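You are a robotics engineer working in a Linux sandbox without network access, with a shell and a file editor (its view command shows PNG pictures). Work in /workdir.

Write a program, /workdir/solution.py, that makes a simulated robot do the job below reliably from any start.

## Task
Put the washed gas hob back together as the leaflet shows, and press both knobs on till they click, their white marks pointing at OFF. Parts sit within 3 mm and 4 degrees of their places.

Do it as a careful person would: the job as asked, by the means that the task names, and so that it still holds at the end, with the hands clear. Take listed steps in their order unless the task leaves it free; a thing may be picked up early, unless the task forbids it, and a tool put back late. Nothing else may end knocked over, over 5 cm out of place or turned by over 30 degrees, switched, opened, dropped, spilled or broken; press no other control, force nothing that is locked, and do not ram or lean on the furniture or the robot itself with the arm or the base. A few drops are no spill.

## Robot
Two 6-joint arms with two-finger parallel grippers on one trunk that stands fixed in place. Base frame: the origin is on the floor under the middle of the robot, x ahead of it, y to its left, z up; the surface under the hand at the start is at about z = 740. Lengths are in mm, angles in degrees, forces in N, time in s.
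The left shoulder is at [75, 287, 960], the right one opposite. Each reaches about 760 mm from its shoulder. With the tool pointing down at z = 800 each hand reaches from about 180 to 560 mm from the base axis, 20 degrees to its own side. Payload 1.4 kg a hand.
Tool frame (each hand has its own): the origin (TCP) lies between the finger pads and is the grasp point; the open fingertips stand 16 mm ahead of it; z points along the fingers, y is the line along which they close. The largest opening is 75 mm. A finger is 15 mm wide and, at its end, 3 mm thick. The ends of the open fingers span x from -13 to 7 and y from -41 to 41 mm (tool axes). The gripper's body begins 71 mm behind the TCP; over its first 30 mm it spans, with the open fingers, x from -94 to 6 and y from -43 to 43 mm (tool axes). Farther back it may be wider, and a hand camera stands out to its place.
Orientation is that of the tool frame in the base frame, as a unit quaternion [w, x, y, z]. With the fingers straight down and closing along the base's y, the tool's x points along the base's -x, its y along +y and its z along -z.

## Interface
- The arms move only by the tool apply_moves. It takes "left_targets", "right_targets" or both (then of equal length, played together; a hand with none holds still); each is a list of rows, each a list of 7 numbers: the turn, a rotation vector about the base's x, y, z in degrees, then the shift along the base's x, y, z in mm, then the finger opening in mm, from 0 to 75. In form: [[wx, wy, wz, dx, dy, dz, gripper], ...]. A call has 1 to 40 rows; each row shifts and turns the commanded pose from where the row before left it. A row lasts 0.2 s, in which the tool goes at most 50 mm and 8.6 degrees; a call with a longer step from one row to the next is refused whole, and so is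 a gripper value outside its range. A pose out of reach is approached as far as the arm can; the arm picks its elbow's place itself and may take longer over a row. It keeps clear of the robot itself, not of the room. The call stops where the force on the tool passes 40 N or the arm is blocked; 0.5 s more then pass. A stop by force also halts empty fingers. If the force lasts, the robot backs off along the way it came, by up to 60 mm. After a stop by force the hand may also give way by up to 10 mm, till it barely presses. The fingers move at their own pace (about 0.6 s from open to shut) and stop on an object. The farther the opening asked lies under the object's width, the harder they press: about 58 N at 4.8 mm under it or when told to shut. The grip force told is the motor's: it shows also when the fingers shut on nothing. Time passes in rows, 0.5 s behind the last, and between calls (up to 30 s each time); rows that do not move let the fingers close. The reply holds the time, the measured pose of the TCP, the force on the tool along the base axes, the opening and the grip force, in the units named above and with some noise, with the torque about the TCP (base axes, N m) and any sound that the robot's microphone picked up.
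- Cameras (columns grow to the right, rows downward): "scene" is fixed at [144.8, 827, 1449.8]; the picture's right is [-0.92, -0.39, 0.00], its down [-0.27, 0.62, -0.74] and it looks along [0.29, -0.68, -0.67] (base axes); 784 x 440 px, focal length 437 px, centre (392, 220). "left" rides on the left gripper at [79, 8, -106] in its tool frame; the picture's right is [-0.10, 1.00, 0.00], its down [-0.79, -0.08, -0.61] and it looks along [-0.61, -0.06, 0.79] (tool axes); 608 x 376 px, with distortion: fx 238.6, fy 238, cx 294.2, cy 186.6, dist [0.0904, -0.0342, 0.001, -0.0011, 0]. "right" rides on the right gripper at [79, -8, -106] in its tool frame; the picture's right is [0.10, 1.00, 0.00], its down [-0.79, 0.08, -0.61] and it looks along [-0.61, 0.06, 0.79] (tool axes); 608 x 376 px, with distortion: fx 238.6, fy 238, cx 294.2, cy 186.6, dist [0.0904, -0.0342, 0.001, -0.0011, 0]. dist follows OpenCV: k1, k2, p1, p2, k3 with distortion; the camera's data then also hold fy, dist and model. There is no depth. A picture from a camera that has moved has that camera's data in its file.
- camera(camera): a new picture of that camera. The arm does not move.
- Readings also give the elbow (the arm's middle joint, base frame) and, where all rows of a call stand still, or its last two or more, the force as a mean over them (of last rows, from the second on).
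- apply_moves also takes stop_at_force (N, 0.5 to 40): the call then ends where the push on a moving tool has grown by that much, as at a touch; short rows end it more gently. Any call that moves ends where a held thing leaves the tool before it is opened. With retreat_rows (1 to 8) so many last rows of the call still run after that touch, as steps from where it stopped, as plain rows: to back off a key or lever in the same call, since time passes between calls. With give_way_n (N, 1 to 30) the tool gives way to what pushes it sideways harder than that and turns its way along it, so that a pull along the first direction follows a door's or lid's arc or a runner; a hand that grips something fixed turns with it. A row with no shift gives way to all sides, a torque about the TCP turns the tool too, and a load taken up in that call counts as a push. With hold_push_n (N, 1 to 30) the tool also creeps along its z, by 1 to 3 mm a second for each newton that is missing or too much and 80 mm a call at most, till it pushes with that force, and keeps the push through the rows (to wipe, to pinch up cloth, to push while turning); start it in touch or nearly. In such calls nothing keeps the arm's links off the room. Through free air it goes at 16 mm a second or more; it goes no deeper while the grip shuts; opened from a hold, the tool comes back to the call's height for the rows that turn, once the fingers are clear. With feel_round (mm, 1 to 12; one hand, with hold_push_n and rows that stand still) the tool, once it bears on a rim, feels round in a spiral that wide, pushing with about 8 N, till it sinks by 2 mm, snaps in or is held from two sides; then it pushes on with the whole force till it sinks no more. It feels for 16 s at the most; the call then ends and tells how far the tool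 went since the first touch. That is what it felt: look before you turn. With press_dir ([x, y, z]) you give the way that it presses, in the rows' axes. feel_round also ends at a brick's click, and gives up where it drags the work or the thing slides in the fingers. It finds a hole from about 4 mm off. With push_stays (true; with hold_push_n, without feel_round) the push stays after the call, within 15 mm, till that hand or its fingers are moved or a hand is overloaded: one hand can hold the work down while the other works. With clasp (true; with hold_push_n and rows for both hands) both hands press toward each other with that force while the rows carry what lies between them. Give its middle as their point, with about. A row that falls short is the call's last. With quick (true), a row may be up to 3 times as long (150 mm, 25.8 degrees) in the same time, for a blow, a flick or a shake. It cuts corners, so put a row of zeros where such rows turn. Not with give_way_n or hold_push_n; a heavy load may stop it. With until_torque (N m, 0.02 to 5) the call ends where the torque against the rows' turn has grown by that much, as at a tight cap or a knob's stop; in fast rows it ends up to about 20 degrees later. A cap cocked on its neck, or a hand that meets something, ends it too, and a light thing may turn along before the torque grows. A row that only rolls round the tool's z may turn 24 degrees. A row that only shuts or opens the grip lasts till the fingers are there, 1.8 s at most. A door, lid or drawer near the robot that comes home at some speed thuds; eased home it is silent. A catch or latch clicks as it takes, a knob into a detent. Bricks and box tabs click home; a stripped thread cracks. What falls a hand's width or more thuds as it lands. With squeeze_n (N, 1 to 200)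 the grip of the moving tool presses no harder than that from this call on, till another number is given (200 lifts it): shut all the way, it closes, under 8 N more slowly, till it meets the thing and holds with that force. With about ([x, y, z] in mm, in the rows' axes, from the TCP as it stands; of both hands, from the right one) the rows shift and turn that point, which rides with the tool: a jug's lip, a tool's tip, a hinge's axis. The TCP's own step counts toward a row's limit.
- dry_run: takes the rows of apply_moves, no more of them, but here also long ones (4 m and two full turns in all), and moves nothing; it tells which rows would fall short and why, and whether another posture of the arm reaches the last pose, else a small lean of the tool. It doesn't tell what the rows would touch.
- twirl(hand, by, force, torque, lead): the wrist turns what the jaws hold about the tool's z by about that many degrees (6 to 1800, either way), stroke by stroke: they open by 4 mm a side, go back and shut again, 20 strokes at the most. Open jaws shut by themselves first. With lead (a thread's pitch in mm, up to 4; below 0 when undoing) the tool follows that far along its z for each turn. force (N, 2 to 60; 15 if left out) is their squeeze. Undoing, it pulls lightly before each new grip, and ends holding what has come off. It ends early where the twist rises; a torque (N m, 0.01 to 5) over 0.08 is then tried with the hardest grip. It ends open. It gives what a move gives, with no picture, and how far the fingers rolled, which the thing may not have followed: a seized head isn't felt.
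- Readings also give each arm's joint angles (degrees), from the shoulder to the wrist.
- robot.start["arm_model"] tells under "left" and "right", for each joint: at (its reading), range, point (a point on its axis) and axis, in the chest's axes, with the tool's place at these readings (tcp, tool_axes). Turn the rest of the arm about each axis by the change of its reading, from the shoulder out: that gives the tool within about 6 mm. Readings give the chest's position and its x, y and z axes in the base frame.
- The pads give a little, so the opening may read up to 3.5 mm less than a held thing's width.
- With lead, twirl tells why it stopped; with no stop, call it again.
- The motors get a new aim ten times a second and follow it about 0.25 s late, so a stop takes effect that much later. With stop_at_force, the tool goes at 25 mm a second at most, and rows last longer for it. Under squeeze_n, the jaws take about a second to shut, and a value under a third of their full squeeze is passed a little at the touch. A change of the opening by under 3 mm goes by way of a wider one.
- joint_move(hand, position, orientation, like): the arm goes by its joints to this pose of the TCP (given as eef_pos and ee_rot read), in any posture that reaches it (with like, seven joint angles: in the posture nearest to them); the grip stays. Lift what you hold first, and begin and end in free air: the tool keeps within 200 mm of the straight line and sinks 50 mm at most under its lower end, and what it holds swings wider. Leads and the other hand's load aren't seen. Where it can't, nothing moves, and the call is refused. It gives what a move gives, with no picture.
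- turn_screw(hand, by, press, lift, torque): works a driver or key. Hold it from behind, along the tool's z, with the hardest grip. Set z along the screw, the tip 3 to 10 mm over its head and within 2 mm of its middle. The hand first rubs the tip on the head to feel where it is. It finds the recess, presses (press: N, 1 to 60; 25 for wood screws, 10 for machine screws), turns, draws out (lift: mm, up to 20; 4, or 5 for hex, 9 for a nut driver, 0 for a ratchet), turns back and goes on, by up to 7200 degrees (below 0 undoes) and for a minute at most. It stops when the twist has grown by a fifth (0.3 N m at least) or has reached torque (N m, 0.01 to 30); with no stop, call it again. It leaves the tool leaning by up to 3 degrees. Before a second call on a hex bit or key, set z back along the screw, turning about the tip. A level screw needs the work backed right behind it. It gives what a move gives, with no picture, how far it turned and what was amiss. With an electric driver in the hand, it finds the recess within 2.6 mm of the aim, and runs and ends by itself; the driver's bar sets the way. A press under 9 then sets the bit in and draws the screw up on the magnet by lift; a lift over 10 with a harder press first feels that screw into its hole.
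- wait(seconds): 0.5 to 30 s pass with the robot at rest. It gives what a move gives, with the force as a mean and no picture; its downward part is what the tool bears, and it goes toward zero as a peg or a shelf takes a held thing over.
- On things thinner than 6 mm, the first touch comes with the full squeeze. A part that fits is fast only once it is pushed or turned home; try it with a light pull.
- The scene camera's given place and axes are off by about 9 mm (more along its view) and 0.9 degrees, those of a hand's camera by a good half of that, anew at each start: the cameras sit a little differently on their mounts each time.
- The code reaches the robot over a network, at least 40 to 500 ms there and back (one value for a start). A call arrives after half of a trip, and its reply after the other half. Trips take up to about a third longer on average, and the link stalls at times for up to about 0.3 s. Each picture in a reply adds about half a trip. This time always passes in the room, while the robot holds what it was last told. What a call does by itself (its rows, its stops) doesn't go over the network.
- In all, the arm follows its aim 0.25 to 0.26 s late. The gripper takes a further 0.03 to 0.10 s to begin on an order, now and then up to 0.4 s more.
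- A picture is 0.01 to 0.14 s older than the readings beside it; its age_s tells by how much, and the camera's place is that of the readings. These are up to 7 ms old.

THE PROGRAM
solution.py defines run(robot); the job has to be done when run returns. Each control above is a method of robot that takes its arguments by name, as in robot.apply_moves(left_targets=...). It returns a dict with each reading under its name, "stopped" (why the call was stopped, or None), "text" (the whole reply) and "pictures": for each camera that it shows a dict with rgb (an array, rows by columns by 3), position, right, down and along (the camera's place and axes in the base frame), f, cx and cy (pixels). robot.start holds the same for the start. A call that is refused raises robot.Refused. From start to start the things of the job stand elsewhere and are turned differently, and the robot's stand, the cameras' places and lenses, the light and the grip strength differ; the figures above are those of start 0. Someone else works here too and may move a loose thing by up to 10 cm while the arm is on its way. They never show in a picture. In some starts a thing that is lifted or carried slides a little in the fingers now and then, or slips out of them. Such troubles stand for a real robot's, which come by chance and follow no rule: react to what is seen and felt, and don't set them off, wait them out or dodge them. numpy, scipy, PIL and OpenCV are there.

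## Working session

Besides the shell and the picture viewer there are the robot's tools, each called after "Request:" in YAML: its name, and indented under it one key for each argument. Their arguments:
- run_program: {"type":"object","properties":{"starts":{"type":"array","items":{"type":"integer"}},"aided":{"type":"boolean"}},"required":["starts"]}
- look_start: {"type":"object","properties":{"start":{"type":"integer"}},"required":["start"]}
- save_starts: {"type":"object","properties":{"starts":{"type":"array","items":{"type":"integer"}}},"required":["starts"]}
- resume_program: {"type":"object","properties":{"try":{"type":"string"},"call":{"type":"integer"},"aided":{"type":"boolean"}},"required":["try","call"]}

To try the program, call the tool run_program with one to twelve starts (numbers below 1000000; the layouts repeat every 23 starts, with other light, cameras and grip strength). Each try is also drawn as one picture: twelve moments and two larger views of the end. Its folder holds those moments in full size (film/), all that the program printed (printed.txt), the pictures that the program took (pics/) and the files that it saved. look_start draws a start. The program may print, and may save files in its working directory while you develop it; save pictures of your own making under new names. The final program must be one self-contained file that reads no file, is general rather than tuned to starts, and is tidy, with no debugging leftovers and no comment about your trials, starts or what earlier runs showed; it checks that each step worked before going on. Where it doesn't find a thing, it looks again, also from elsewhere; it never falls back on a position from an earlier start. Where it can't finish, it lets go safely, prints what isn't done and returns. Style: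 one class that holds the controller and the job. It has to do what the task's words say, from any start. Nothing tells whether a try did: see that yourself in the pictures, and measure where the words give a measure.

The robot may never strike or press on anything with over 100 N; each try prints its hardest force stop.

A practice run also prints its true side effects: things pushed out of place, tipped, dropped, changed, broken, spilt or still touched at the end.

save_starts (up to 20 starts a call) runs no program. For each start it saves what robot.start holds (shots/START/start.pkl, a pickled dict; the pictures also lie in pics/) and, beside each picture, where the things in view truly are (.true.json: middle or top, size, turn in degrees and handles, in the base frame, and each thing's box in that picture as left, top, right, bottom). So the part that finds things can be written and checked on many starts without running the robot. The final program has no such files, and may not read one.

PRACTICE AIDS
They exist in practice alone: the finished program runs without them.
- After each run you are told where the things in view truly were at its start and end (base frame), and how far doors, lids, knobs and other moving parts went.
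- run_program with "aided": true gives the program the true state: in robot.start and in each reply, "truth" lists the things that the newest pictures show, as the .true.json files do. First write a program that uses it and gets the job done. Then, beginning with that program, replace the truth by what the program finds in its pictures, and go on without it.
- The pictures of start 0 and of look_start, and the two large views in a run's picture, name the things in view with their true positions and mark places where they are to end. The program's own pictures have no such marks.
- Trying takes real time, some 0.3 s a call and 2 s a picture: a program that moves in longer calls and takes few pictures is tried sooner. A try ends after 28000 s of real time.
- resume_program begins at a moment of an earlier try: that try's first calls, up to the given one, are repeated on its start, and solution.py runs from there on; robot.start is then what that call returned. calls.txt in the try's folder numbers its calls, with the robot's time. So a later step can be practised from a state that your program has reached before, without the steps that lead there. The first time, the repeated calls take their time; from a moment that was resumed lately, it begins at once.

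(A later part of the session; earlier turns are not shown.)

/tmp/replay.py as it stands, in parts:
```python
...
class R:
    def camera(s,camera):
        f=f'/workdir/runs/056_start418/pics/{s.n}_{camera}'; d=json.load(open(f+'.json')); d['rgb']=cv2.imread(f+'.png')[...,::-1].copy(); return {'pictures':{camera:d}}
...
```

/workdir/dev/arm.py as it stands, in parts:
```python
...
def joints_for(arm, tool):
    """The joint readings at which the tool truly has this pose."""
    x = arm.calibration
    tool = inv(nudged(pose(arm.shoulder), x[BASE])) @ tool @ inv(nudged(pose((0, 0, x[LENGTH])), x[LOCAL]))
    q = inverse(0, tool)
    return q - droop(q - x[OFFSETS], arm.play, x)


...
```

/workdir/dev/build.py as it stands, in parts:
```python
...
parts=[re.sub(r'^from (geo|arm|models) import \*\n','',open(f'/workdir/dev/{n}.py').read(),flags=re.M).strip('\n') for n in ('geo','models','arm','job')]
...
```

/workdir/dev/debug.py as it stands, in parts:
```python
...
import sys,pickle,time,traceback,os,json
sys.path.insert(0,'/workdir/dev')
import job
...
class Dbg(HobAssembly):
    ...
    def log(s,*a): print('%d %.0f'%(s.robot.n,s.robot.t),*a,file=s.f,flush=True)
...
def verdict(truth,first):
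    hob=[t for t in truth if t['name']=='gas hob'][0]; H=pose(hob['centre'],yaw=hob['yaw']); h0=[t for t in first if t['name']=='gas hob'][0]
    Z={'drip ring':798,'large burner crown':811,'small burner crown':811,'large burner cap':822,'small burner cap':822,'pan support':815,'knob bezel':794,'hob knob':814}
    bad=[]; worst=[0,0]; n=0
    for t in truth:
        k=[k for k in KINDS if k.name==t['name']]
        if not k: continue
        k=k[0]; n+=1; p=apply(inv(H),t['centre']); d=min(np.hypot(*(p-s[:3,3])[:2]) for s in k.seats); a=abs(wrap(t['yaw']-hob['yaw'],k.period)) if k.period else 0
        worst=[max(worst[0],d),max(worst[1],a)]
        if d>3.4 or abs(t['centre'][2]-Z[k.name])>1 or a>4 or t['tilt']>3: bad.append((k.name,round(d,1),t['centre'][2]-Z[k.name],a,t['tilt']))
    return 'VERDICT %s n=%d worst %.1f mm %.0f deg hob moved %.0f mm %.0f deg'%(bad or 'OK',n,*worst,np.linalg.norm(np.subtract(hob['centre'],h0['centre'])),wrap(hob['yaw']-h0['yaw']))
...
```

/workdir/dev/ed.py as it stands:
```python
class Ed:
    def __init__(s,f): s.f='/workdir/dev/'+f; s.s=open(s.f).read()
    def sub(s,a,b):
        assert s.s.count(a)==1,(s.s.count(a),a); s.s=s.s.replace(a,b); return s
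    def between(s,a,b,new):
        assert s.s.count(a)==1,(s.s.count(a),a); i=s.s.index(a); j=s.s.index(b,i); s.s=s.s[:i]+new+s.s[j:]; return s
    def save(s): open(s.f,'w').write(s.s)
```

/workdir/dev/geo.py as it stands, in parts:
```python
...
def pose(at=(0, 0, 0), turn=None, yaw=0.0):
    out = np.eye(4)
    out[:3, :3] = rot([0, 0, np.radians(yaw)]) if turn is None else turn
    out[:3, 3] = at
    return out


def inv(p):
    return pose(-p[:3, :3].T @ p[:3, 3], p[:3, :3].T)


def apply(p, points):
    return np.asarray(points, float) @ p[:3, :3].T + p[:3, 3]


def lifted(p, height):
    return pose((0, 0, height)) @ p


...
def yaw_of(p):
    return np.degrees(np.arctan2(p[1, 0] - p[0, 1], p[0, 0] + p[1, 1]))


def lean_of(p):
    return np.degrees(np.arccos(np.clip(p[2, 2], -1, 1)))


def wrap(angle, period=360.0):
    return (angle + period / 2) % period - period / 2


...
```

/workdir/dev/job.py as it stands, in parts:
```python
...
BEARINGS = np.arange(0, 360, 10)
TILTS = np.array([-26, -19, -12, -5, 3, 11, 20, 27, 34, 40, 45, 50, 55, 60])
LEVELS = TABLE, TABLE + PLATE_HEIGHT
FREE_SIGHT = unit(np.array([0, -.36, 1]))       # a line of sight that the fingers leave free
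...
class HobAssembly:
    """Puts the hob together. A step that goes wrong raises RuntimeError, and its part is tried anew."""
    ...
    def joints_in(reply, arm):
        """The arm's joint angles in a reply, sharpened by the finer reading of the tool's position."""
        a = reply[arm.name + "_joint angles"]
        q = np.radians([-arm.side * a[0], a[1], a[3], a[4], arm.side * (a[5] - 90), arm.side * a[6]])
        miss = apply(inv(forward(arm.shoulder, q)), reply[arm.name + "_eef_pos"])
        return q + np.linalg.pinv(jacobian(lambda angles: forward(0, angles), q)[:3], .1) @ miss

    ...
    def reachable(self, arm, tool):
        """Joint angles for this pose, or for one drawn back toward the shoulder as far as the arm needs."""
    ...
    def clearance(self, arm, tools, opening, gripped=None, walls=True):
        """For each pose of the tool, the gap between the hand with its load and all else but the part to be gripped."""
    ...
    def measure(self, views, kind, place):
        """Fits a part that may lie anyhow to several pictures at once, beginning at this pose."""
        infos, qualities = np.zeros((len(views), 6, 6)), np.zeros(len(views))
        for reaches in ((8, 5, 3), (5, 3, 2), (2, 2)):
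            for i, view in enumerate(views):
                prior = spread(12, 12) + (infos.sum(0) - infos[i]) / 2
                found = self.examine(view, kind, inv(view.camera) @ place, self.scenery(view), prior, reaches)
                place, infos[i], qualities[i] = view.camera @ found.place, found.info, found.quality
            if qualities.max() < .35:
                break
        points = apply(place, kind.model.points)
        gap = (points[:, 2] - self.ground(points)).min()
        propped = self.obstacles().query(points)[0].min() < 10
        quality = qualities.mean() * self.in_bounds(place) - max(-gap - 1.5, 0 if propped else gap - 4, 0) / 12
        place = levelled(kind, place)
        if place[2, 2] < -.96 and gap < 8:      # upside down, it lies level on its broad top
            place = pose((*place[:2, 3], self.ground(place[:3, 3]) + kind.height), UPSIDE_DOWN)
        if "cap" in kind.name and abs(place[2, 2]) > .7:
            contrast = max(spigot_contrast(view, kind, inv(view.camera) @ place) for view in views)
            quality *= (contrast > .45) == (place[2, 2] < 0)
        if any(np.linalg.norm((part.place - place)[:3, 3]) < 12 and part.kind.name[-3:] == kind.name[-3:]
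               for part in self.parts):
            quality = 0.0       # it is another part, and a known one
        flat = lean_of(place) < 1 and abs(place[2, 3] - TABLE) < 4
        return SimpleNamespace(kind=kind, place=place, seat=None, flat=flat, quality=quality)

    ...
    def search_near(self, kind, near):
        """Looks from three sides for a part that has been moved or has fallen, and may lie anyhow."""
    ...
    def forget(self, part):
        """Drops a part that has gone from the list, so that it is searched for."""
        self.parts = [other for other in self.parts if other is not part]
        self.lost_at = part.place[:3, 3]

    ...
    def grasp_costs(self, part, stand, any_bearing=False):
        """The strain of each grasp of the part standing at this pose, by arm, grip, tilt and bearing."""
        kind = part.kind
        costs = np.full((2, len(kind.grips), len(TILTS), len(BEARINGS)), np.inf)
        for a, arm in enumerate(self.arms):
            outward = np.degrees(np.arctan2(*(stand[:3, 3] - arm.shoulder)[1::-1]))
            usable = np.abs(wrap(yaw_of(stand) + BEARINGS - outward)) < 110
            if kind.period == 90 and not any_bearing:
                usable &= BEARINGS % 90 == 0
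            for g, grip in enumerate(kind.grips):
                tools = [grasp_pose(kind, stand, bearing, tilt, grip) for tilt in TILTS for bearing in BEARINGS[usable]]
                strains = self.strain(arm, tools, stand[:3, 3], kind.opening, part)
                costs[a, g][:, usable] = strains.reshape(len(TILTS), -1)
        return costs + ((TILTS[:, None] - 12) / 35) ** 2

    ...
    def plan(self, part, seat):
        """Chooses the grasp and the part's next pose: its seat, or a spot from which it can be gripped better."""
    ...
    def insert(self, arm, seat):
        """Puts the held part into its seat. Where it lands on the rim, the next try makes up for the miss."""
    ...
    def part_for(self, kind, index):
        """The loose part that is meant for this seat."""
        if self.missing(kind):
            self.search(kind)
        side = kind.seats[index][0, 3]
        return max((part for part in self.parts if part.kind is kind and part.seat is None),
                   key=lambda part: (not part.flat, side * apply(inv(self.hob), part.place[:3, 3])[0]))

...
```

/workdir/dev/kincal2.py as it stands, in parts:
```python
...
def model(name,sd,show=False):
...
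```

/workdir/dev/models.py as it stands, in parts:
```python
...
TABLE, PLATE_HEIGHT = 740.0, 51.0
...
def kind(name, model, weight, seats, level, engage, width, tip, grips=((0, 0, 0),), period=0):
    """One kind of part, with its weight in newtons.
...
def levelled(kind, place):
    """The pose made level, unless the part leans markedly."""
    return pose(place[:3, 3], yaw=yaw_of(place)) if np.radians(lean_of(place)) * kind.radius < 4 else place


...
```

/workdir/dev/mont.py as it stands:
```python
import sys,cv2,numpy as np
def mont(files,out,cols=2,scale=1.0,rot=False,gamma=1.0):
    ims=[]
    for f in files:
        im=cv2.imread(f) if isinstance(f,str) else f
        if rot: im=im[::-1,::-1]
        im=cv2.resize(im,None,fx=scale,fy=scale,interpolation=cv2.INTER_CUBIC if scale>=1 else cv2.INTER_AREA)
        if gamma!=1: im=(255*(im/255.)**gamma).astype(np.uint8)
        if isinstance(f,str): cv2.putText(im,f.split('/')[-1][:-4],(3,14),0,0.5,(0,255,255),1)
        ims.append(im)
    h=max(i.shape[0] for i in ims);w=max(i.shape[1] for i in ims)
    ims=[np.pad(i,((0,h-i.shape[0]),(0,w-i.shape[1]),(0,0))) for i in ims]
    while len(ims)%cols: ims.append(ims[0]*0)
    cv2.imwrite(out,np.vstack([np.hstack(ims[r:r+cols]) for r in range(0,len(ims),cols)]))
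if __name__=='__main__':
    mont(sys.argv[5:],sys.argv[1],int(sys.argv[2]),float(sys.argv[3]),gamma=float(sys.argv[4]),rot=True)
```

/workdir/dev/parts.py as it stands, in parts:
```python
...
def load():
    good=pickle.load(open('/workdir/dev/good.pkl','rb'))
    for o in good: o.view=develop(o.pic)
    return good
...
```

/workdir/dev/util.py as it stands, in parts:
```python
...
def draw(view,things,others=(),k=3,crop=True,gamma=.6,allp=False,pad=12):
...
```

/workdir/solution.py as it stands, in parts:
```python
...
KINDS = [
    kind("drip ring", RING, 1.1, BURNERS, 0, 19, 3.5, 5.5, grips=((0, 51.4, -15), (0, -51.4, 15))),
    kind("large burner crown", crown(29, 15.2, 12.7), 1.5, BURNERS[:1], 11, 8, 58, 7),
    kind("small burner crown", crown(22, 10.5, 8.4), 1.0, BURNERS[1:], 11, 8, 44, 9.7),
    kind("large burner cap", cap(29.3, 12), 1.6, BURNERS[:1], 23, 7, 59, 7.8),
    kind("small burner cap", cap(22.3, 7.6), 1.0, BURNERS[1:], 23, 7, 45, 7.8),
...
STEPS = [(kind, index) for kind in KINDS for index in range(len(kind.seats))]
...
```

```bash
cd /workdir; ls runs/059_start431 runs/059_start431/pics | head -20; wc -l runs/059_start431/calls.txt; sed -n 130,320p runs/059_start431/calls.txt | cut -c1-230
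```

```text
runs/059_start431:
calls.txt
film
film.png
pics
printed.txt
solution.py

runs/059_start431/pics:
000_left.json
000_left.png
000_right.json
000_right.png
000_scene.json
000_scene.png
006_left.json
006_left.png
009_left.json
009_left.png
012_left.json
313 runs/059_start431/calls.txt
130 361.4 s apply_moves
131 363.4 s apply_moves
132 363.4 s camera
133 372.1 s apply_moves
134 373.7 s apply_moves
135 373.8 s camera
136 375.7 s apply_moves
137 377.7 s apply_moves
138 379.5 s apply_moves
139 379.6 s camera
140 382.1 s apply_moves
141 383.3 s apply_moves
142 385.5 s apply_moves
143 385.6 s camera
144 393.0 s apply_moves
145 399.4 s apply_moves
146 399.5 s camera
147 401.4 s apply_moves
148 403.2 s apply_moves
149 403.3 s camera
150 405.1 s apply_moves
151 407.2 s apply_moves
152 407.2 s camera
153 412.8 s apply_moves
154 412.9 s camera
155 414.8 s apply_moves
156 414.9 s camera
157 417.0 s apply_moves
158 417.1 s camera
159 420.2 s apply_moves
160 420.3 s camera
161 422.9 s apply_moves
162 424.1 s apply_moves
163 426.2 s apply_moves
164 426.3 s camera
165 433.9 s apply_moves
166 433.9 s camera
167 435.8 s apply_moves
168 437.6 s apply_moves
169 437.7 s camera
170 439.3 s apply_moves
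171 441.3 s apply_moves
172 441.4 s camera
173 450.2 s apply_moves
174 451.5 s apply_moves
175 451.6 s camera
176 453.8 s apply_moves
177 453.8 s camera
178 456.2 s apply_moves
179 456.3 s camera
180 458.5 s apply_moves
181 458.6 s camera
182 461.7 s apply_moves
183 463.7 s apply_moves
184 463.8 s camera
185 466.1 s apply_moves
186 467.3 s apply_moves
187 469.4 s apply_moves
188 469.5 s camera
189 477.2 s apply_moves
190 477.2 s camera
191 482.2 s apply_moves
192 482.3 s camera
193 486.1 s apply_moves
194 487.9 s apply_moves
195 489.6 s apply_moves
196 489.7 s camera
197 492.1 s apply_moves
198 492.2 s camera
199 494.7 s apply_moves
200 494.7 s camera
201 496.2 s apply_moves
202 497.4 s apply_moves
203 499.8 s apply_moves
204 503.4 s apply_moves
205 503.5 s camera
206 509.1 s apply_moves
207 509.1 s camera
208 512.9 s apply_moves
209 513.0 s camera
210 530.0 s apply_moves
211 530.1 s camera
212 535.1 s apply_moves
213 535.2 s camera
214 540.2 s apply_moves
215 542.0 s apply_moves
216 543.8 s apply_moves
217 543.8 s camera
218 546.1 s apply_moves
219 546.2 s camera
220 548.4 s apply_moves
221 548.5 s camera
222 550.7 s apply_moves
223 550.8 s camera
224 553.2 s apply_moves
225 553.3 s camera
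226 555.8 s apply_moves
227 555.9 s camera
228 558.3 s apply_moves
229 558.4 s camera
230 560.8 s apply_moves
231 560.9 s camera
232 563.3 s apply_moves
233 563.4 s camera
234 566.0 s apply_moves
235 567.0 s apply_moves
236 569.4 s apply_moves
237 575.1 s apply_moves
238 575.2 s camera
239 580.1 s apply_moves
240 580.2 s camera
241 585.5 s apply_moves
242 587.2 s apply_moves
243 589.0 s apply_moves
244 589.1 s camera
245 591.3 s apply_moves
246 591.4 s camera
247 593.7 s apply_moves
248 593.7 s camera
249 596.0 s apply_moves
250 596.1 s camera
251 598.5 s apply_moves
252 598.6 s camera
253 601.0 s apply_moves
254 601.1 s camera
255 603.5 s apply_moves
256 603.6 s camera
257 605.4 s apply_moves
258 606.8 s apply_moves
259 608.0 s apply_moves
260 608.8 s joint_move
261 611.2 s apply_moves
262 617.2 s apply_moves
263 617.3 s camera
264 622.9 s apply_moves
265 623.0 s camera
266 627.2 s apply_moves
267 627.2 s camera
268 648.8 s apply_moves
269 649.8 s apply_moves
270 650.6 s joint_move
271 653.0 s apply_moves
272 656.3 s apply_moves
273 657.3 s apply_moves
274 658.1 s joint_move
275 660.5 s apply_moves
276 665.6 s apply_moves
277 666.6 s apply_moves
278 667.4 s joint_move
279 669.8 s apply_moves
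280 675.0 s apply_moves
281 676.0 s apply_moves
282 676.8 s joint_move
283 679.1 s apply_moves
284 684.3 s apply_moves
285 685.2 s apply_moves
286 686.3 s joint_move
287 688.7 s apply_moves
288 693.0 s apply_moves
289 694.0 s apply_moves
290 694.8 s joint_move
291 697.1 s apply_moves
292 701.7 s apply_moves
293 702.6 s apply_moves
294 703.4 s joint_move
295 705.8 s apply_moves
296 711.0 s apply_moves
297 711.9 s apply_moves
298 712.7 s joint_move
299 715.1 s apply_moves
300 720.0 s apply_moves
301 721.0 s apply_moves
302 721.8 s joint_move
303 724.2 s apply_moves
304 729.3 s apply_moves
305 730.2 s apply_moves
306 731.0 s joint_move
307 733.4 s apply_moves
308 736.8 s apply_moves
309 737.8 s apply_moves
310 738.6 s joint_move
311 740.9 s apply_moves
312 744.5 s apply_moves
313 746.7 s apply_moves
```

View /workdir/runs/059_start431/film.png

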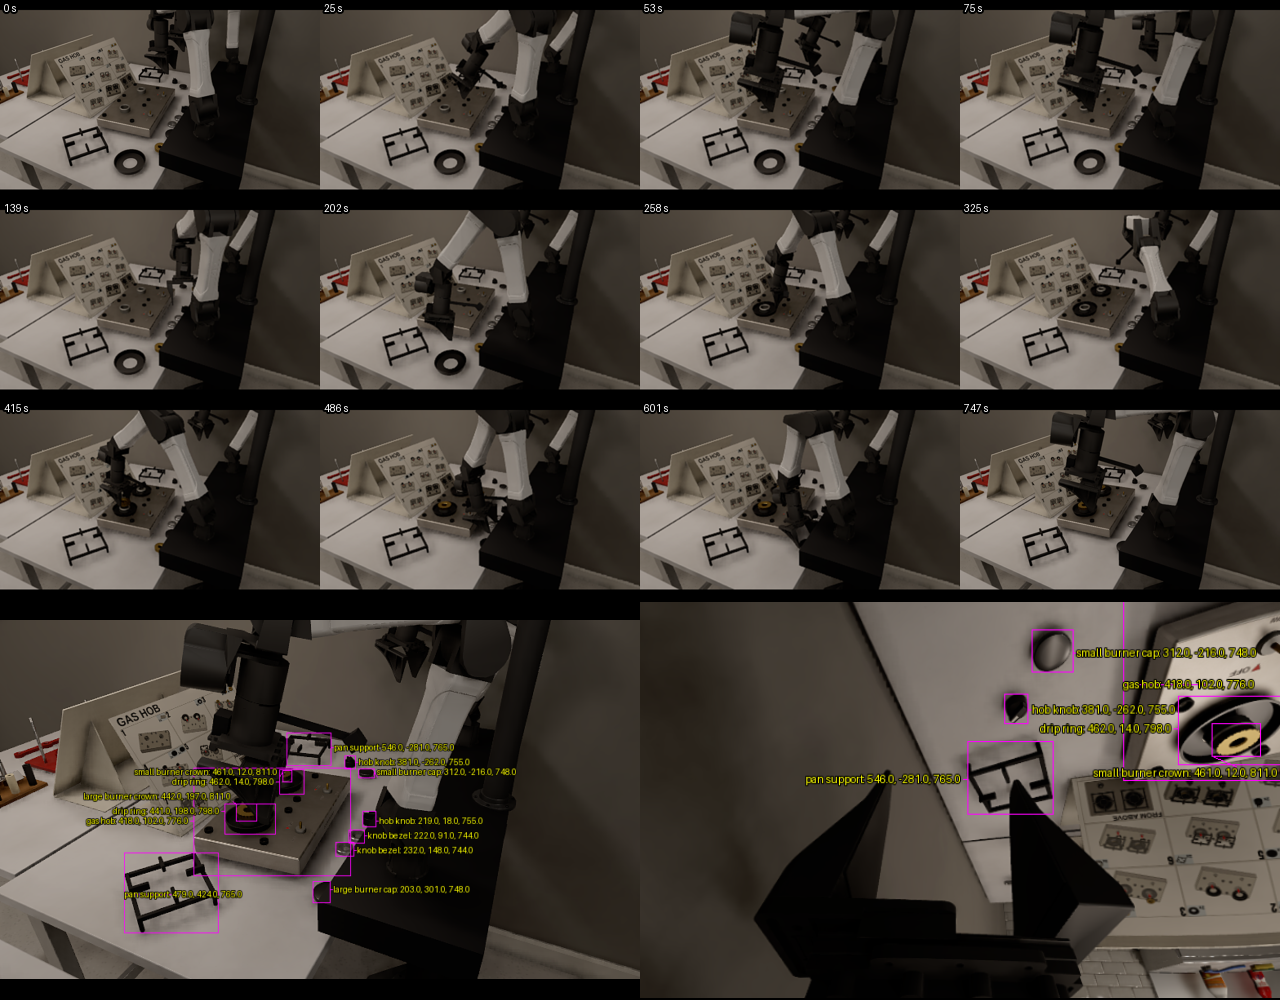

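```bash
cd /workdir && cat > /tmp/stub431.py <<'E'
import sys,json,pickle; sys.path.insert(0,'/workdir/dev')
import debug, job
from job import *
class Wrap:
    def __init__(s,r):
        s.r=r; s.Refused=r.Refused; s.start=dict(r.start)
    def __getattr__(s,k): return getattr(s.r,k)
def run(robot):
    w=Wrap(robot)
    rep=robot.wait(seconds=.5); w.start.update(rep)
    w.start['pictures']={n:robot.camera(camera=n)['pictures'][n] for n in ('left','right')}
    def patch(d):
        for a in d.arms: a.astray=True; a.posture=rep[a.name+'_joint angles']
        survey=d.survey
        def sv():
            survey()
            d.parts=[p for p in d.parts if not any(p.kind is k for k in KINDS[:3])]
            for k,i in STEPS[:4]: d.parts.append(SimpleNamespace(kind=k,place=d.hob@k.seats[i],seat=i,flat=False,quality=1))
        d.survey=sv
        inst=d.install
        d.install=lambda k,i: True if any(k is x for x in KINDS[:3]) else inst(k,i)
        send=d.send
        def sd(arm,aims):
            c=arm.command.copy(); q0=arm.q
            try: send(arm,aims)
            except RuntimeError as e:
                d.log('AIMS',np.degrees(aims[0]),np.degrees(aims[-1]),'at',np.degrees(arm.q)); d.log(d.robot.last['text'])
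                raise
        d.send=sd
    debug.run(w,stop='small burner cap',patch=patch)
E
cp /tmp/stub431.py solution.py
```

```text
(no output)
```

Request:
resume_program:
  try: "059_start431"
  call: 267
  aided: true

```text
start 431: the program ran to its end; ended at 773 s after 56 calls; force stops 0; side effects: none; picture: runs/060_start431/film.png
truly, at the start (base frame, mm): gas hob middle [418.0, 102.0, 776.0], turned -84.0 degrees; drip ring middle [282.0, 421.0, 748.0], turned -98.0 degrees; large burner crown middle [227.0, -213.0, 749.0], turned -91.0 degrees; large burner cap middle [202.0, 219.0, 748.0], turned 8.0 degrees; pan support middle [479.0, 424.0, 765.0], turned 54.0 degrees; knob bezel middle [232.0, 148.0, 744.0], turned -90.0 degrees; drip ring middle [222.0, -347.0, 748.0], turned 159.0 degrees; small burner crown middle [212.0, 316.0, 749.0], turned 89.0 degrees; small burner cap middle [312.0, -216.0, 748.0], turned -81.0 degrees; pan support middle [546.0, -281.0, 765.0], turned 100.0 degrees; knob bezel middle [222.0, 91.0, 744.0], turned -1.0 degrees; hob knob middle [219.0, 18.0, 755.0], turned -73.0 degrees; hob knob middle [381.0, -262.0, 755.0], turned -137.0 degrees; leaflet middle [683.0, 48.0, 873.0], turned -92.0 degrees
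truly, at the end (base frame, mm): gas hob middle [418.0, 102.0, 776.0], turned -84.0 degrees; drip ring middle [441.0, 198.0, 798.0], turned -171.0 degrees; large burner crown middle [442.0, 197.0, 811.0], turned -155.0 degrees; large burner cap middle [442.0, 197.0, 822.0], turned 38.0 degrees; pan support middle [479.0, 424.0, 765.0], turned 54.0 degrees; knob bezel middle [232.0, 148.0, 744.0], turned -90.0 degrees; drip ring middle [462.0, 14.0, 798.0], turned -81.0 degrees; small burner crown middle [461.0, 12.0, 811.0], turned 112.0 degrees; small burner cap middle [312.0, -216.0, 748.0], turned -81.0 degrees; pan support middle [546.0, -281.0, 765.0], turned 100.0 degrees; knob bezel middle [222.0, 91.0, 744.0], turned -1.0 degrees; hob knob middle [219.0, 18.0, 755.0], turned -73.0 degrees; hob knob middle [381.0, -262.0, 755.0], turned -137.0 degrees; leaflet middle [683.0, 48.0, 873.0], turned -92.0 degrees
```

```bash
cd /workdir && cp dev/solution_v8.py solution.py; grep -v "examine" runs/060_start431/log.txt | cut -c1-220 | tail -60; ls runs/060_start431/v/*.pkl | grep state; ls runs/059_start431/pics | tail -12
```

```text
14 661 look 5 left hob 0.79 281 innov [-1.2 1.5 0.3 | -0.1 -0.2 -0.3]
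15 667   cross left [206.  447.6 926.2] err [-0.8 -1.1  0.3]
16 667 look 6 left hob 0.81 161 innov [1.0 -0.8 1.0 | 0.4 0.4 0.1]
17 672   cross left [344.9 424.1 917.7] err [-0.4  1.1 -1.2]
18 672 look 7 left hob 0.75 167 innov [0.2 0.3 0.1 | -0.0 0.0 -0.1]
19 675   cross left [ 220.   430.8 1020. ] err [ 0.6 -0.7 -0.5]
20 681   cross right [314.6 -11.7 971.4] err [-0.7 -1.   0.1]
21 681 look 8 right hob 0.89 774 innov [15.1 13.6 -7.9 | 0.2 -1.1 -3.4]
22 686   cross right [376.2  22.2 926.7] err [-3.5 -2.   1.4]
23 686 look 9 right hob 0.84 573 innov [3.1 -5.8 -0.7 | 0.3 -0.3 0.3]
24 691   cross right [337.8   8.1 890.6] err [ 2.8 -0.9  1.3]
25 691 look 10 right hob 0.84 685 innov [-0.3 2.4 0.5 | -0.2 -0.0 -0.3]
26 694   cross right [336.8  27.6 925.9] err [-0.2 -1.3  0.9]
27 694 look 11 right hob 0.86 680 innov [-0.1 -0.4 -0.1 | 0.1 -0.0 0.0]
28 698   cross right [191.5 -66.4 925. ] err [2.1 0.9 0.4]
29 698 look 12 right hob 0.88 488 innov [0.5 0.1 -0.4 | 0.0 -0.0 -0.3]
30 702   cross right [ 240.1 -261.1  928.9] err [1.7 0.2 0.4]
31 702 look 13 right hob 0.86 492 innov [-0.6 1.4 -0.4 | -0.1 -0.1 -0.1]
32 706   cross right [ 420.6 -246.3  917.5] err [-2.2  0.5 -0.6]
33 706 look 14 right hob 0.84 472 innov [-1.0 0.5 1.0 | -0.1 0.0 0.1]
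33 706   found pan support [458.7 424.6 740.7] yaw -35 q 0.90
33 706   found pan support [ 528.3 -280.3  740.7] yaw 10 q 0.89
33 706   found hob knob [200.9  18.7 739.8] yaw -71 q 0.86
33 706   found small burner cap [ 294.  -217.2  740. ] yaw -0 q 0.85
33 706   found hob knob [ 363.8 -262.9  739.8] yaw -136 q 0.84
33 706   found knob bezel [212.9 148.9 740. ] yaw -0 q 0.76
33 706   found knob bezel [203.4  89.2 740.3] yaw 0 q 0.67
33 706   found large burner cap [183.2 300.  739.8] yaw 0 q 0.58
33 706 collect 34.9s missing ['drip ring', 'large burner crown', 'small burner crown']
33 706 INSTALL large burner cap 0 real 78 cpu 42
33 706 PLAN large burner cap left lean 0 tilt -26 az 30 cost 14.9 to [422.4 198.  814. ] [np.int64(12)]
34 741   cross right [ 220.  -329.2 1020. ] err [0.5 1.6 0.5]
35 746   cross left [186.2 301.7 799.9] err [1.2 1.8 0.1]
36 746 look 15 left hob 0.93 91 innov [1.4 -0.5 0.1 | 0.1 -0.1 0.2]
37 748   drive [  0.3  -0.6 -19.1] err [-0.9  0.1 -0.5] bias [-0.1 -0.  -0.   0.1  0.   0. ]
38 750   drive [  0.9   0.1 -16.5] err [-0.2 -0.5 -0. ] bias [-0.1 -0.  -0.   0.1  0.   0. ]
39 750 look 16 left hob 0.69 9 innov [-0.1 0.1 0.0 | -0.0 0.0 -0.0]
40 752   fingers 0 57.2 moved [-0.3 -0.1 -0.5]
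41 754   drive [ 0.1  0.1 25. ] err [-0.7 -0.3  0.4] bias [-0.1 -0.1 -0.  -0.   0.   0. ]
42 754 look 17 left hob 0.80 43 innov [-0.1 0.3 0.5 | -0.1 0.0 -0.1]
42 754   load q 0.73 0.73  [0.0 0.0 -0.1 | -0.0 0.0 0.0] 
42 754 PUT large burner cap True
43 761   cross left [423.6 200.4 871.1] err [2.2 0.2 3.6]
44 761 look 18 left hob 0.89 397 innov [-1.2 0.2 -0.7 | -0.1 -0.2 -0.3]
44 761   load q 0.68 0.80  [0.2 0.2 -0.1 | 0.0 0.0 -0.0] off [3.5 -0.3 35.7 | -0.4 -0.8 0.0]
45 764   drive [ -0.2  -1.2 -20.9] err [ 0.  -0.9 -0.7] bias [-0.1  0.1  0.   0.1  0.   0. ]
46 764 look 19 left hob 0.87 343 innov [0.2 0.1 0.1 | -0.0 0.0 0.0]
46 764   load q 0.77 0.00  [0.2 0.1 -0.1 | -0.0 -0.0 -0.0] off [2.0 -2.2 14.0 | -0.9 -1.1 -0.2]
47 766   press [ -3.1  -0.2 -19.8] err [1.  0.2 4.8] bias [-0.1  0.1  0.   0.1  0.   0. ] F [-0.5  1.2  2.8]
48 766 look 20 left hob 0.87 308 innov [0.4 0.2 -0.2 | -0.0 0.1 0.0]
48 766   load q 0.83 0.00  [0.1 0.1 -0.1 | -0.0 0.1 -0.0] off [-0.5 -0.6 -0.7 | -0.1 0.1 -0.2]
50 770   fingers 73 73.2 moved [-0.1  0.1 -0.1]
51 772   drive [ 0.1 -0.  31.8] err [-2.8 -0.1 -3.4] bias [-0.1 -0.  -0.2  0.2  0.   0. ]
52 772 look 21 left hob 0.89 352 innov [-0.7 0.0 0.8 | -0.0 -0.0 -0.1]
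52 772 SEATED large burner cap True [-0.7 -0.6 -0.1 | 0.2 -0.2 0.0]
52 772 INSTALL small burner cap 0 real 113 cpu 44
52 772 VERDICT [('pan support', np.float64(228.4), -50.0, 42.0, 0), ('knob bezel', np.float64(98.2), -50.0, 0, 0), ('pan support', np.float64(305.6), -50.0, 4.0, 0), ('knob bezel', np.float64(138.1), -50.0, 0, 0), ('hob 
52 772 END real 113s cpu 44
52 772 left [0.01, -0.02, 0.73, 4.62, -0.06, 0.21, 0.0, 0.24, 0.04, 0.54, -0.28, 0.0, -0.13, 0.03, 0.01, 0.04, -0.03, 0.02] [ 1.9 -0.9 -5.7] [ 0.2 -0.9  0.1] [-3.6  1.9 12.1] -4.166170362591191
52 772 right [0.0, 0.15, -0.37, -0.36, 0.14, 3.33, 0.0, 0.26, 0.0, -0.13, -0.27, 0.0, -0.08, -0.0, 0.01, 0.04, 0.02, 0.03] [-21.7   0.2  -6.3] [-0.  -0.9  0.2] [-2.2 -3.4 -4.3] -6.566517641410946
runs/060_start431/v/state33.pkl
runs/060_start431/v/state52.pkl
289_left.json
289_left.png
292_left.json
292_left.png
294_left.json
294_left.png
301_left.json
301_left.png
303_left.json
303_left.png
305_left.json
305_left.png
```

```bash
cd /workdir && cat > /tmp/replay431.py <<'E'
import sys,json,pickle,os; sys.path.insert(0,'/workdir/dev')
from job import *
from util import draw
np.set_printoptions(precision=1,suppress=True,linewidth=200)
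cv2.setNumThreads(1)
D='/workdir/runs/059_start431/pics/'
class R:
    def camera(s,camera):
        f=D+f'{s.n}_{camera}'; d=json.load(open(f+'.json')); d['rgb']=cv2.imread(f+'.png')[...,::-1].copy(); return {'pictures':{camera:d}}
j=HobAssembly.__new__(HobAssembly); j.robot=R(); st=pickle.load(open('/workdir/runs/060_start431/v/state33.pkl','rb'))
j.arms=[SimpleNamespace(**a) for a in st['arms']]; j.parts=[SimpleNamespace(**{**p,'kind':KINDS[p['kind']]}) for p in st['parts']]
j.hob,j.front,j.spots,j.wall,j.hob_moved,j.clicked=st['hob'],st['front'],st['spots'],st['wall'],False,False
k=KINDS[3]; p0=[p for p in j.parts if p.kind is k][0]; j.forget(p0)
def look(n,w):
    a=j.arms[0]; a.width=w; j.robot.n=n; return j.look(a)
print(sorted(f[:3] for f in os.listdir(D) if f.endswith('png'))[-34:])
views=[look(n,74.5) for n in (301,303,305)]
it=iter(views); j.view_of=lambda *a:next(it); j.search_near(k,j.lost_at); p=j.parts[-1]; print('near',p.kind.name,p.place[:3,3],'lean %.0f q %.2f'%(lean_of(p.place),p.quality),p.flat)
ims=[cv2.resize(draw(v,[(k.model,inv(v.camera)@p.place)],others=[],k=1,crop=False),(608,376)) for v in views]
cv2.imwrite('/tmp/p.png',np.hstack(ims))
j.tried=[]; arm=j.arms[0]
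for i in range(12):
    pl=j.plan(p,j.hob@k.seats[0]); a,az,t=j.tried[-1]
    print(pl.arm.name,'az %.0f tilt %d cost %.1f'%(wrap(az),t,pl.cost),pl.site[:3,3],'q',np.degrees(joints_for(pl.arm,pl.tool)),'hover',np.degrees(joints_for(pl.arm,lifted(pl.tool,37))),'high',np.degrees(j.reachable(pl.arm,lifted(pl.tool,150))))
E
time python3 /tmp/replay431.py
```

```text
['213', '217', '221', '223', '225', '230', '232', '234', '239', '241', '244', '246', '248', '253', '255', '257', '259', '261', '263', '265', '267', '269', '275', '277', '281', '283', '285', '287', '289', '292', '294', '301', '303', '305']
near large burner cap [185.8 300.7 740.9] lean 15 q 0.94 False
left az -29 tilt -26 cost 65.9 [422.4 198.  814. ] q [-18.   16.6 150.1  21.6  10.3  -8.5] hover [-17.9   7.  147.8  33.4  10.3  -8.6] high [-17.7 -10.5 132.7  65.9  10.3  -8.8]
left az -29 tilt -26 cost 69.9 [422.4 198.  814. ] q [-18.   16.6 150.1  21.6  10.3  -8.5] hover [-17.9   7.  147.8  33.4  10.3  -8.6] high [-17.7 -10.5 132.7  65.9  10.3  -8.8]
left az -9 tilt -26 cost 73.2 [422.4 198.  814. ] q [ -6.4  15.9 149.   22.6   4.1  -1.9] hover [ -6.3   6.7 146.6  34.2   4.1  -1.9] high [ -6.2  -9.9 131.2  66.2   4.2  -2. ]
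left az -29 tilt -26 cost 75.4 [422.4 198.  814. ] q [-18.   16.6 150.1  21.6  10.3  -8.5] hover [-17.9   7.  147.8  33.4  10.3  -8.6] high [-17.7 -10.5 132.7  65.9  10.3  -8.8]
left az 21 tilt -26 cost 75.6 [422.4 198.  814. ] q [ 11.1  15.3 150.   21.8  -5.3   8. ] hover [ 11.1   5.9 147.5  33.6  -5.3   8. ] high [ 11.1 -10.8 131.9  65.9  -5.3   8.1]
left az 31 tilt -26 cost 79.0 [422.4 198.  814. ] q [ 17.   15.2 151.   20.9  -8.4  11.3] hover [ 17.    5.5 148.5  32.9  -8.4  11.3] high [ 16.9 -11.6 132.9  65.6  -8.4  11.4]
left az -9 tilt -26 cost 79.2 [422.4 198.  814. ] q [ -6.4  15.9 149.   22.6   4.1  -1.9] hover [ -6.3   6.7 146.6  34.2   4.1  -1.9] high [ -6.2  -9.9 131.2  66.2   4.2  -2. ]
left az -29 tilt -26 cost 80.8 [422.4 198.  814. ] q [-18.   16.6 150.1  21.6  10.3  -8.5] hover [-17.9   7.  147.8  33.4  10.3  -8.6] high [-17.7 -10.5 132.7  65.9  10.3  -8.8]
left az 31 tilt -26 cost 83.1 [422.4 198.  814. ] q [ 17.   15.2 151.   20.9  -8.4  11.3] hover [ 17.    5.5 148.5  32.9  -8.4  11.3] high [ 16.9 -11.6 132.9  65.6  -8.4  11.4]
left az 1 tilt -26 cost 84.6 [422.4 198.  814. ] q [ -0.5  15.7 149.   22.7   1.    1.4] hover [ -0.5   6.5 146.6  34.3   1.    1.4] high [ -0.4  -9.9 131.   66.2   1.    1.3]
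left az -29 tilt -26 cost 85.3 [422.4 198.  814. ] q [-18.   16.6 150.1  21.6  10.3  -8.5] hover [-17.9   7.  147.8  33.4  10.3  -8.6] high [-17.7 -10.5 132.7  65.9  10.3  -8.8]
left az 31 tilt -26 cost 87.5 [422.4 198.  814. ] q [ 17.   15.2 151.   20.9  -8.4  11.3] hover [ 17.    5.5 148.5  32.9  -8.4  11.3] high [ 16.9 -11.6 132.9  65.6  -8.4  11.4]
real	0m19.170s
user	0m17.447s
sys	0m1.680s
```

```bash
cd /workdir/dev && cp job.py job_v8.py && cat > /tmp/e.py <<'E'
from ed import Ed
e=Ed('job.py')
e.sub('''        place = levelled(kind, place)
        if place[2, 2] < -.96''','''        place = levelled(kind, place)
        if 1 < lean_of(place) < 40 and points[:, 2].max() < self.hob[2, 3] - 5 and not propped:
            place = pose((*apply(place, kind.model.centre)[:2], TABLE), yaw=yaw_of(place))      # nothing holds it up
        if place[2, 2] < -.96''')
e.sub("TILTS = np.array([-26, -19,","TILTS = np.array([-33, -26, -19,")
e.sub('''LEVELS = TABLE,''','''TILT_COSTS = ((TILTS - 12) / 35) ** 2 + 3 * (TILTS < -30)
LEVELS = TABLE,''')
e.sub("return costs + ((TILTS[:, None] - 12) / 35) ** 2","return costs + TILT_COSTS[:, None]")
e.save()
E
PYTHONPATH=. python3 /tmp/e.py && cat >> /tmp/replay431.py <<'E'
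print('--- sweep')
for x in (200,183,175,168,160,150):
    j.tried=[]; p.place=pose((x,300,740)); p.flat=True
    try:
        pl=j.plan(p,j.hob@k.seats[0]); a,az,t=j.tried[-1]; print(x,pl.arm.name,'az %.0f tilt %d cost %.1f'%(wrap(az),t,pl.cost),pl.site[:3,3],'gap %.1f'%j.clearance(pl.arm,[pl.tool],73,p)[0])
    except RuntimeError as x: print(x); j.parts.append(p)
p.place=pose((183,300,740))
for kk,i in STEPS[4:]:
    j.tried=[]; q=j.part_for(kk,i); pl=j.plan(q,j.hob@kk.seats[i]); a,az,t=j.tried[-1]; print(kk.name,q.place[:2,3],pl.arm.name,'az %.0f tilt %d cost %.1f'%(wrap(az),t,pl.cost),pl.site[:3,3]); q.place=j.hob@kk.seats[i]; q.seat=i
E
sed -i 's/for i in range(12):/for i in range(4):/' /tmp/replay431.py; time python3 /tmp/replay431.py
```

```text
['213', '217', '221', '223', '225', '230', '232', '234', '239', '241', '244', '246', '248', '253', '255', '257', '259', '261', '263', '265', '267', '269', '275', '277', '281', '283', '285', '287', '289', '292', '294', '301', '303', '305']
near large burner cap [184.  300.5 740. ] lean 0 q 0.94 True
left az 31 tilt -26 cost 14.6 [422.4 198.  814. ] q [ 15.1  29.7 138.   33.4  -6.5  14. ] hover [ 15.1  21.4 137.1  42.6  -6.6  14. ] high [ 15.    3.5 126.   71.5  -6.6  14. ]
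left az -39 tilt -19 cost 18.0 [422.4 198.  814. ] q [-17.1  21.7 145.5  26.2   6.9 -21.3] hover [-17.1  12.7 143.8  37.    6.9 -21.4] high [-16.9  -5.  130.2  68.1   7.  -21.6]
left az 31 tilt -26 cost 18.6 [422.4 198.  814. ] q [ 15.1  29.7 138.   33.4  -6.5  14. ] hover [ 15.1  21.4 137.1  42.6  -6.6  14. ] high [ 15.    3.5 126.   71.5  -6.6  14. ]
left az -39 tilt -19 cost 22.0 [422.4 198.  814. ] q [-17.1  21.7 145.5  26.2   6.9 -21.3] hover [-17.1  12.7 143.8  37.    6.9 -21.4] high [-16.9  -5.  130.2  68.1   7.  -21.6]
--- sweep
200 left az 40 tilt -19 cost 9.5 [422.4 198.  814. ] gap 5.8
183 left az 30 tilt -26 cost 15.6 [422.4 198.  814. ] gap 6.7
175 left az -20 tilt -19 cost 35.6 [422.4 198.  814. ] gap 1.1
168 left az 30 tilt -33 cost 55.6 [422.4 198.  814. ] gap -2.5
no grasp brings the large burner cap to its place
no grasp brings the large burner cap to its place
large burner cap [183. 300.] left az 30 tilt -26 cost 15.6 [422.4 198.  814. ]
small burner cap [ 294.  -217.2] right az 30 tilt 20 cost 1.1 [442.5  13.1 814. ]
pan support [458.7 424.6] left az 55 tilt 20 cost 1.2 [422.4 198.  791. ]
pan support [ 528.3 -280.3] right az 10 tilt 20 cost 0.6 [442.5  13.1 791. ]
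knob bezel [212.9 148.9] right az 90 tilt 27 cost 6.5 [301.2 184.8 791. ]
knob bezel [203.4  89.2] right az 70 tilt -5 cost 8.2 [321.3  -0.1 791. ]
hob knob [200.9  18.7] right az 109 tilt 50 cost 9.9 [301.2 184.8 800. ]
hob knob [ 363.8 -262.9] right az 14 tilt 11 cost 0.9 [321.3  -0.1 800. ]
real	0m21.864s
user	0m20.143s
sys	0m1.817s
```

View /tmp/p.png

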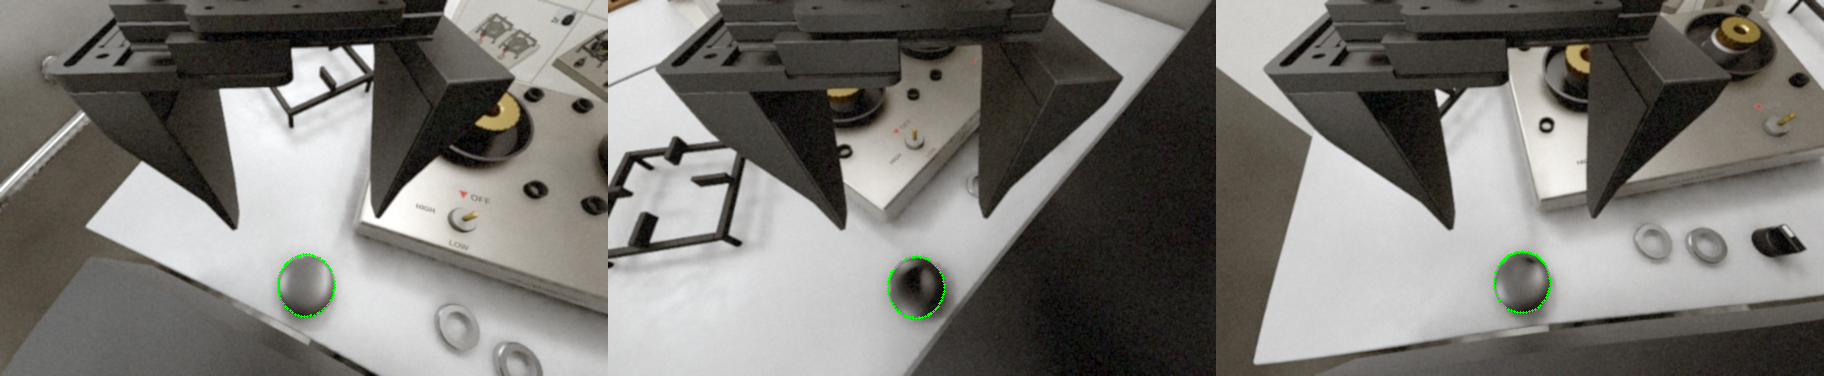

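```bash
cd /workdir/dev && cat > /tmp/e.py <<'E'
from ed import Ed
e=Ed('job.py')
e.sub("TILTS = np.array([-33, -26, -19,","TILTS = np.array([-26, -19,")
e.sub('''TILT_COSTS = ((TILTS - 12) / 35) ** 2 + 3 * (TILTS < -30)
LEVELS = TABLE,''','''LEVELS = TABLE,''')
e.sub("return costs + TILT_COSTS[:, None]","return costs + ((TILTS[:, None] - 12) / 35) ** 2")
e.save()
E
PYTHONPATH=. python3 /tmp/e.py; diff job.py job_v8.py; cd ..; grep -n joint_move runs/059_start431/calls.txt | head -4; python3 - <<'E'
import cv2,numpy as np,json,os
D='/workdir/runs/059_start431/pics/'
ns=['221','223','225','230','232','234','239','241','244','246','248','253','255','269','275','277','281','283','289','294']
ims=[]
for n in ns:
    f=[x for x in os.listdir(D) if x.startswith(n) and x.endswith('png')][0]
    im=cv2.resize(cv2.imread(D+f),(380,235)); cv2.putText(im,f[:-4],(5,20),0,.6,(0,255,255),2); ims.append(im)
cv2.imwrite('/tmp/p.png',np.vstack([np.hstack(ims[r:r+5]) for r in range(0,20,5)]))
E
```

```text
495,496d494
<         if 1 < lean_of(place) < 40 and points[:, 2].max() < self.hob[2, 3] - 5 and not propped:
<             place = pose((*apply(place, kind.model.centre)[:2], TABLE), yaw=yaw_of(place))      # nothing holds it up
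58:58 199.2 s joint_move
121:121 334.2 s joint_move
260:260 608.8 s joint_move
270:270 650.6 s joint_move
```

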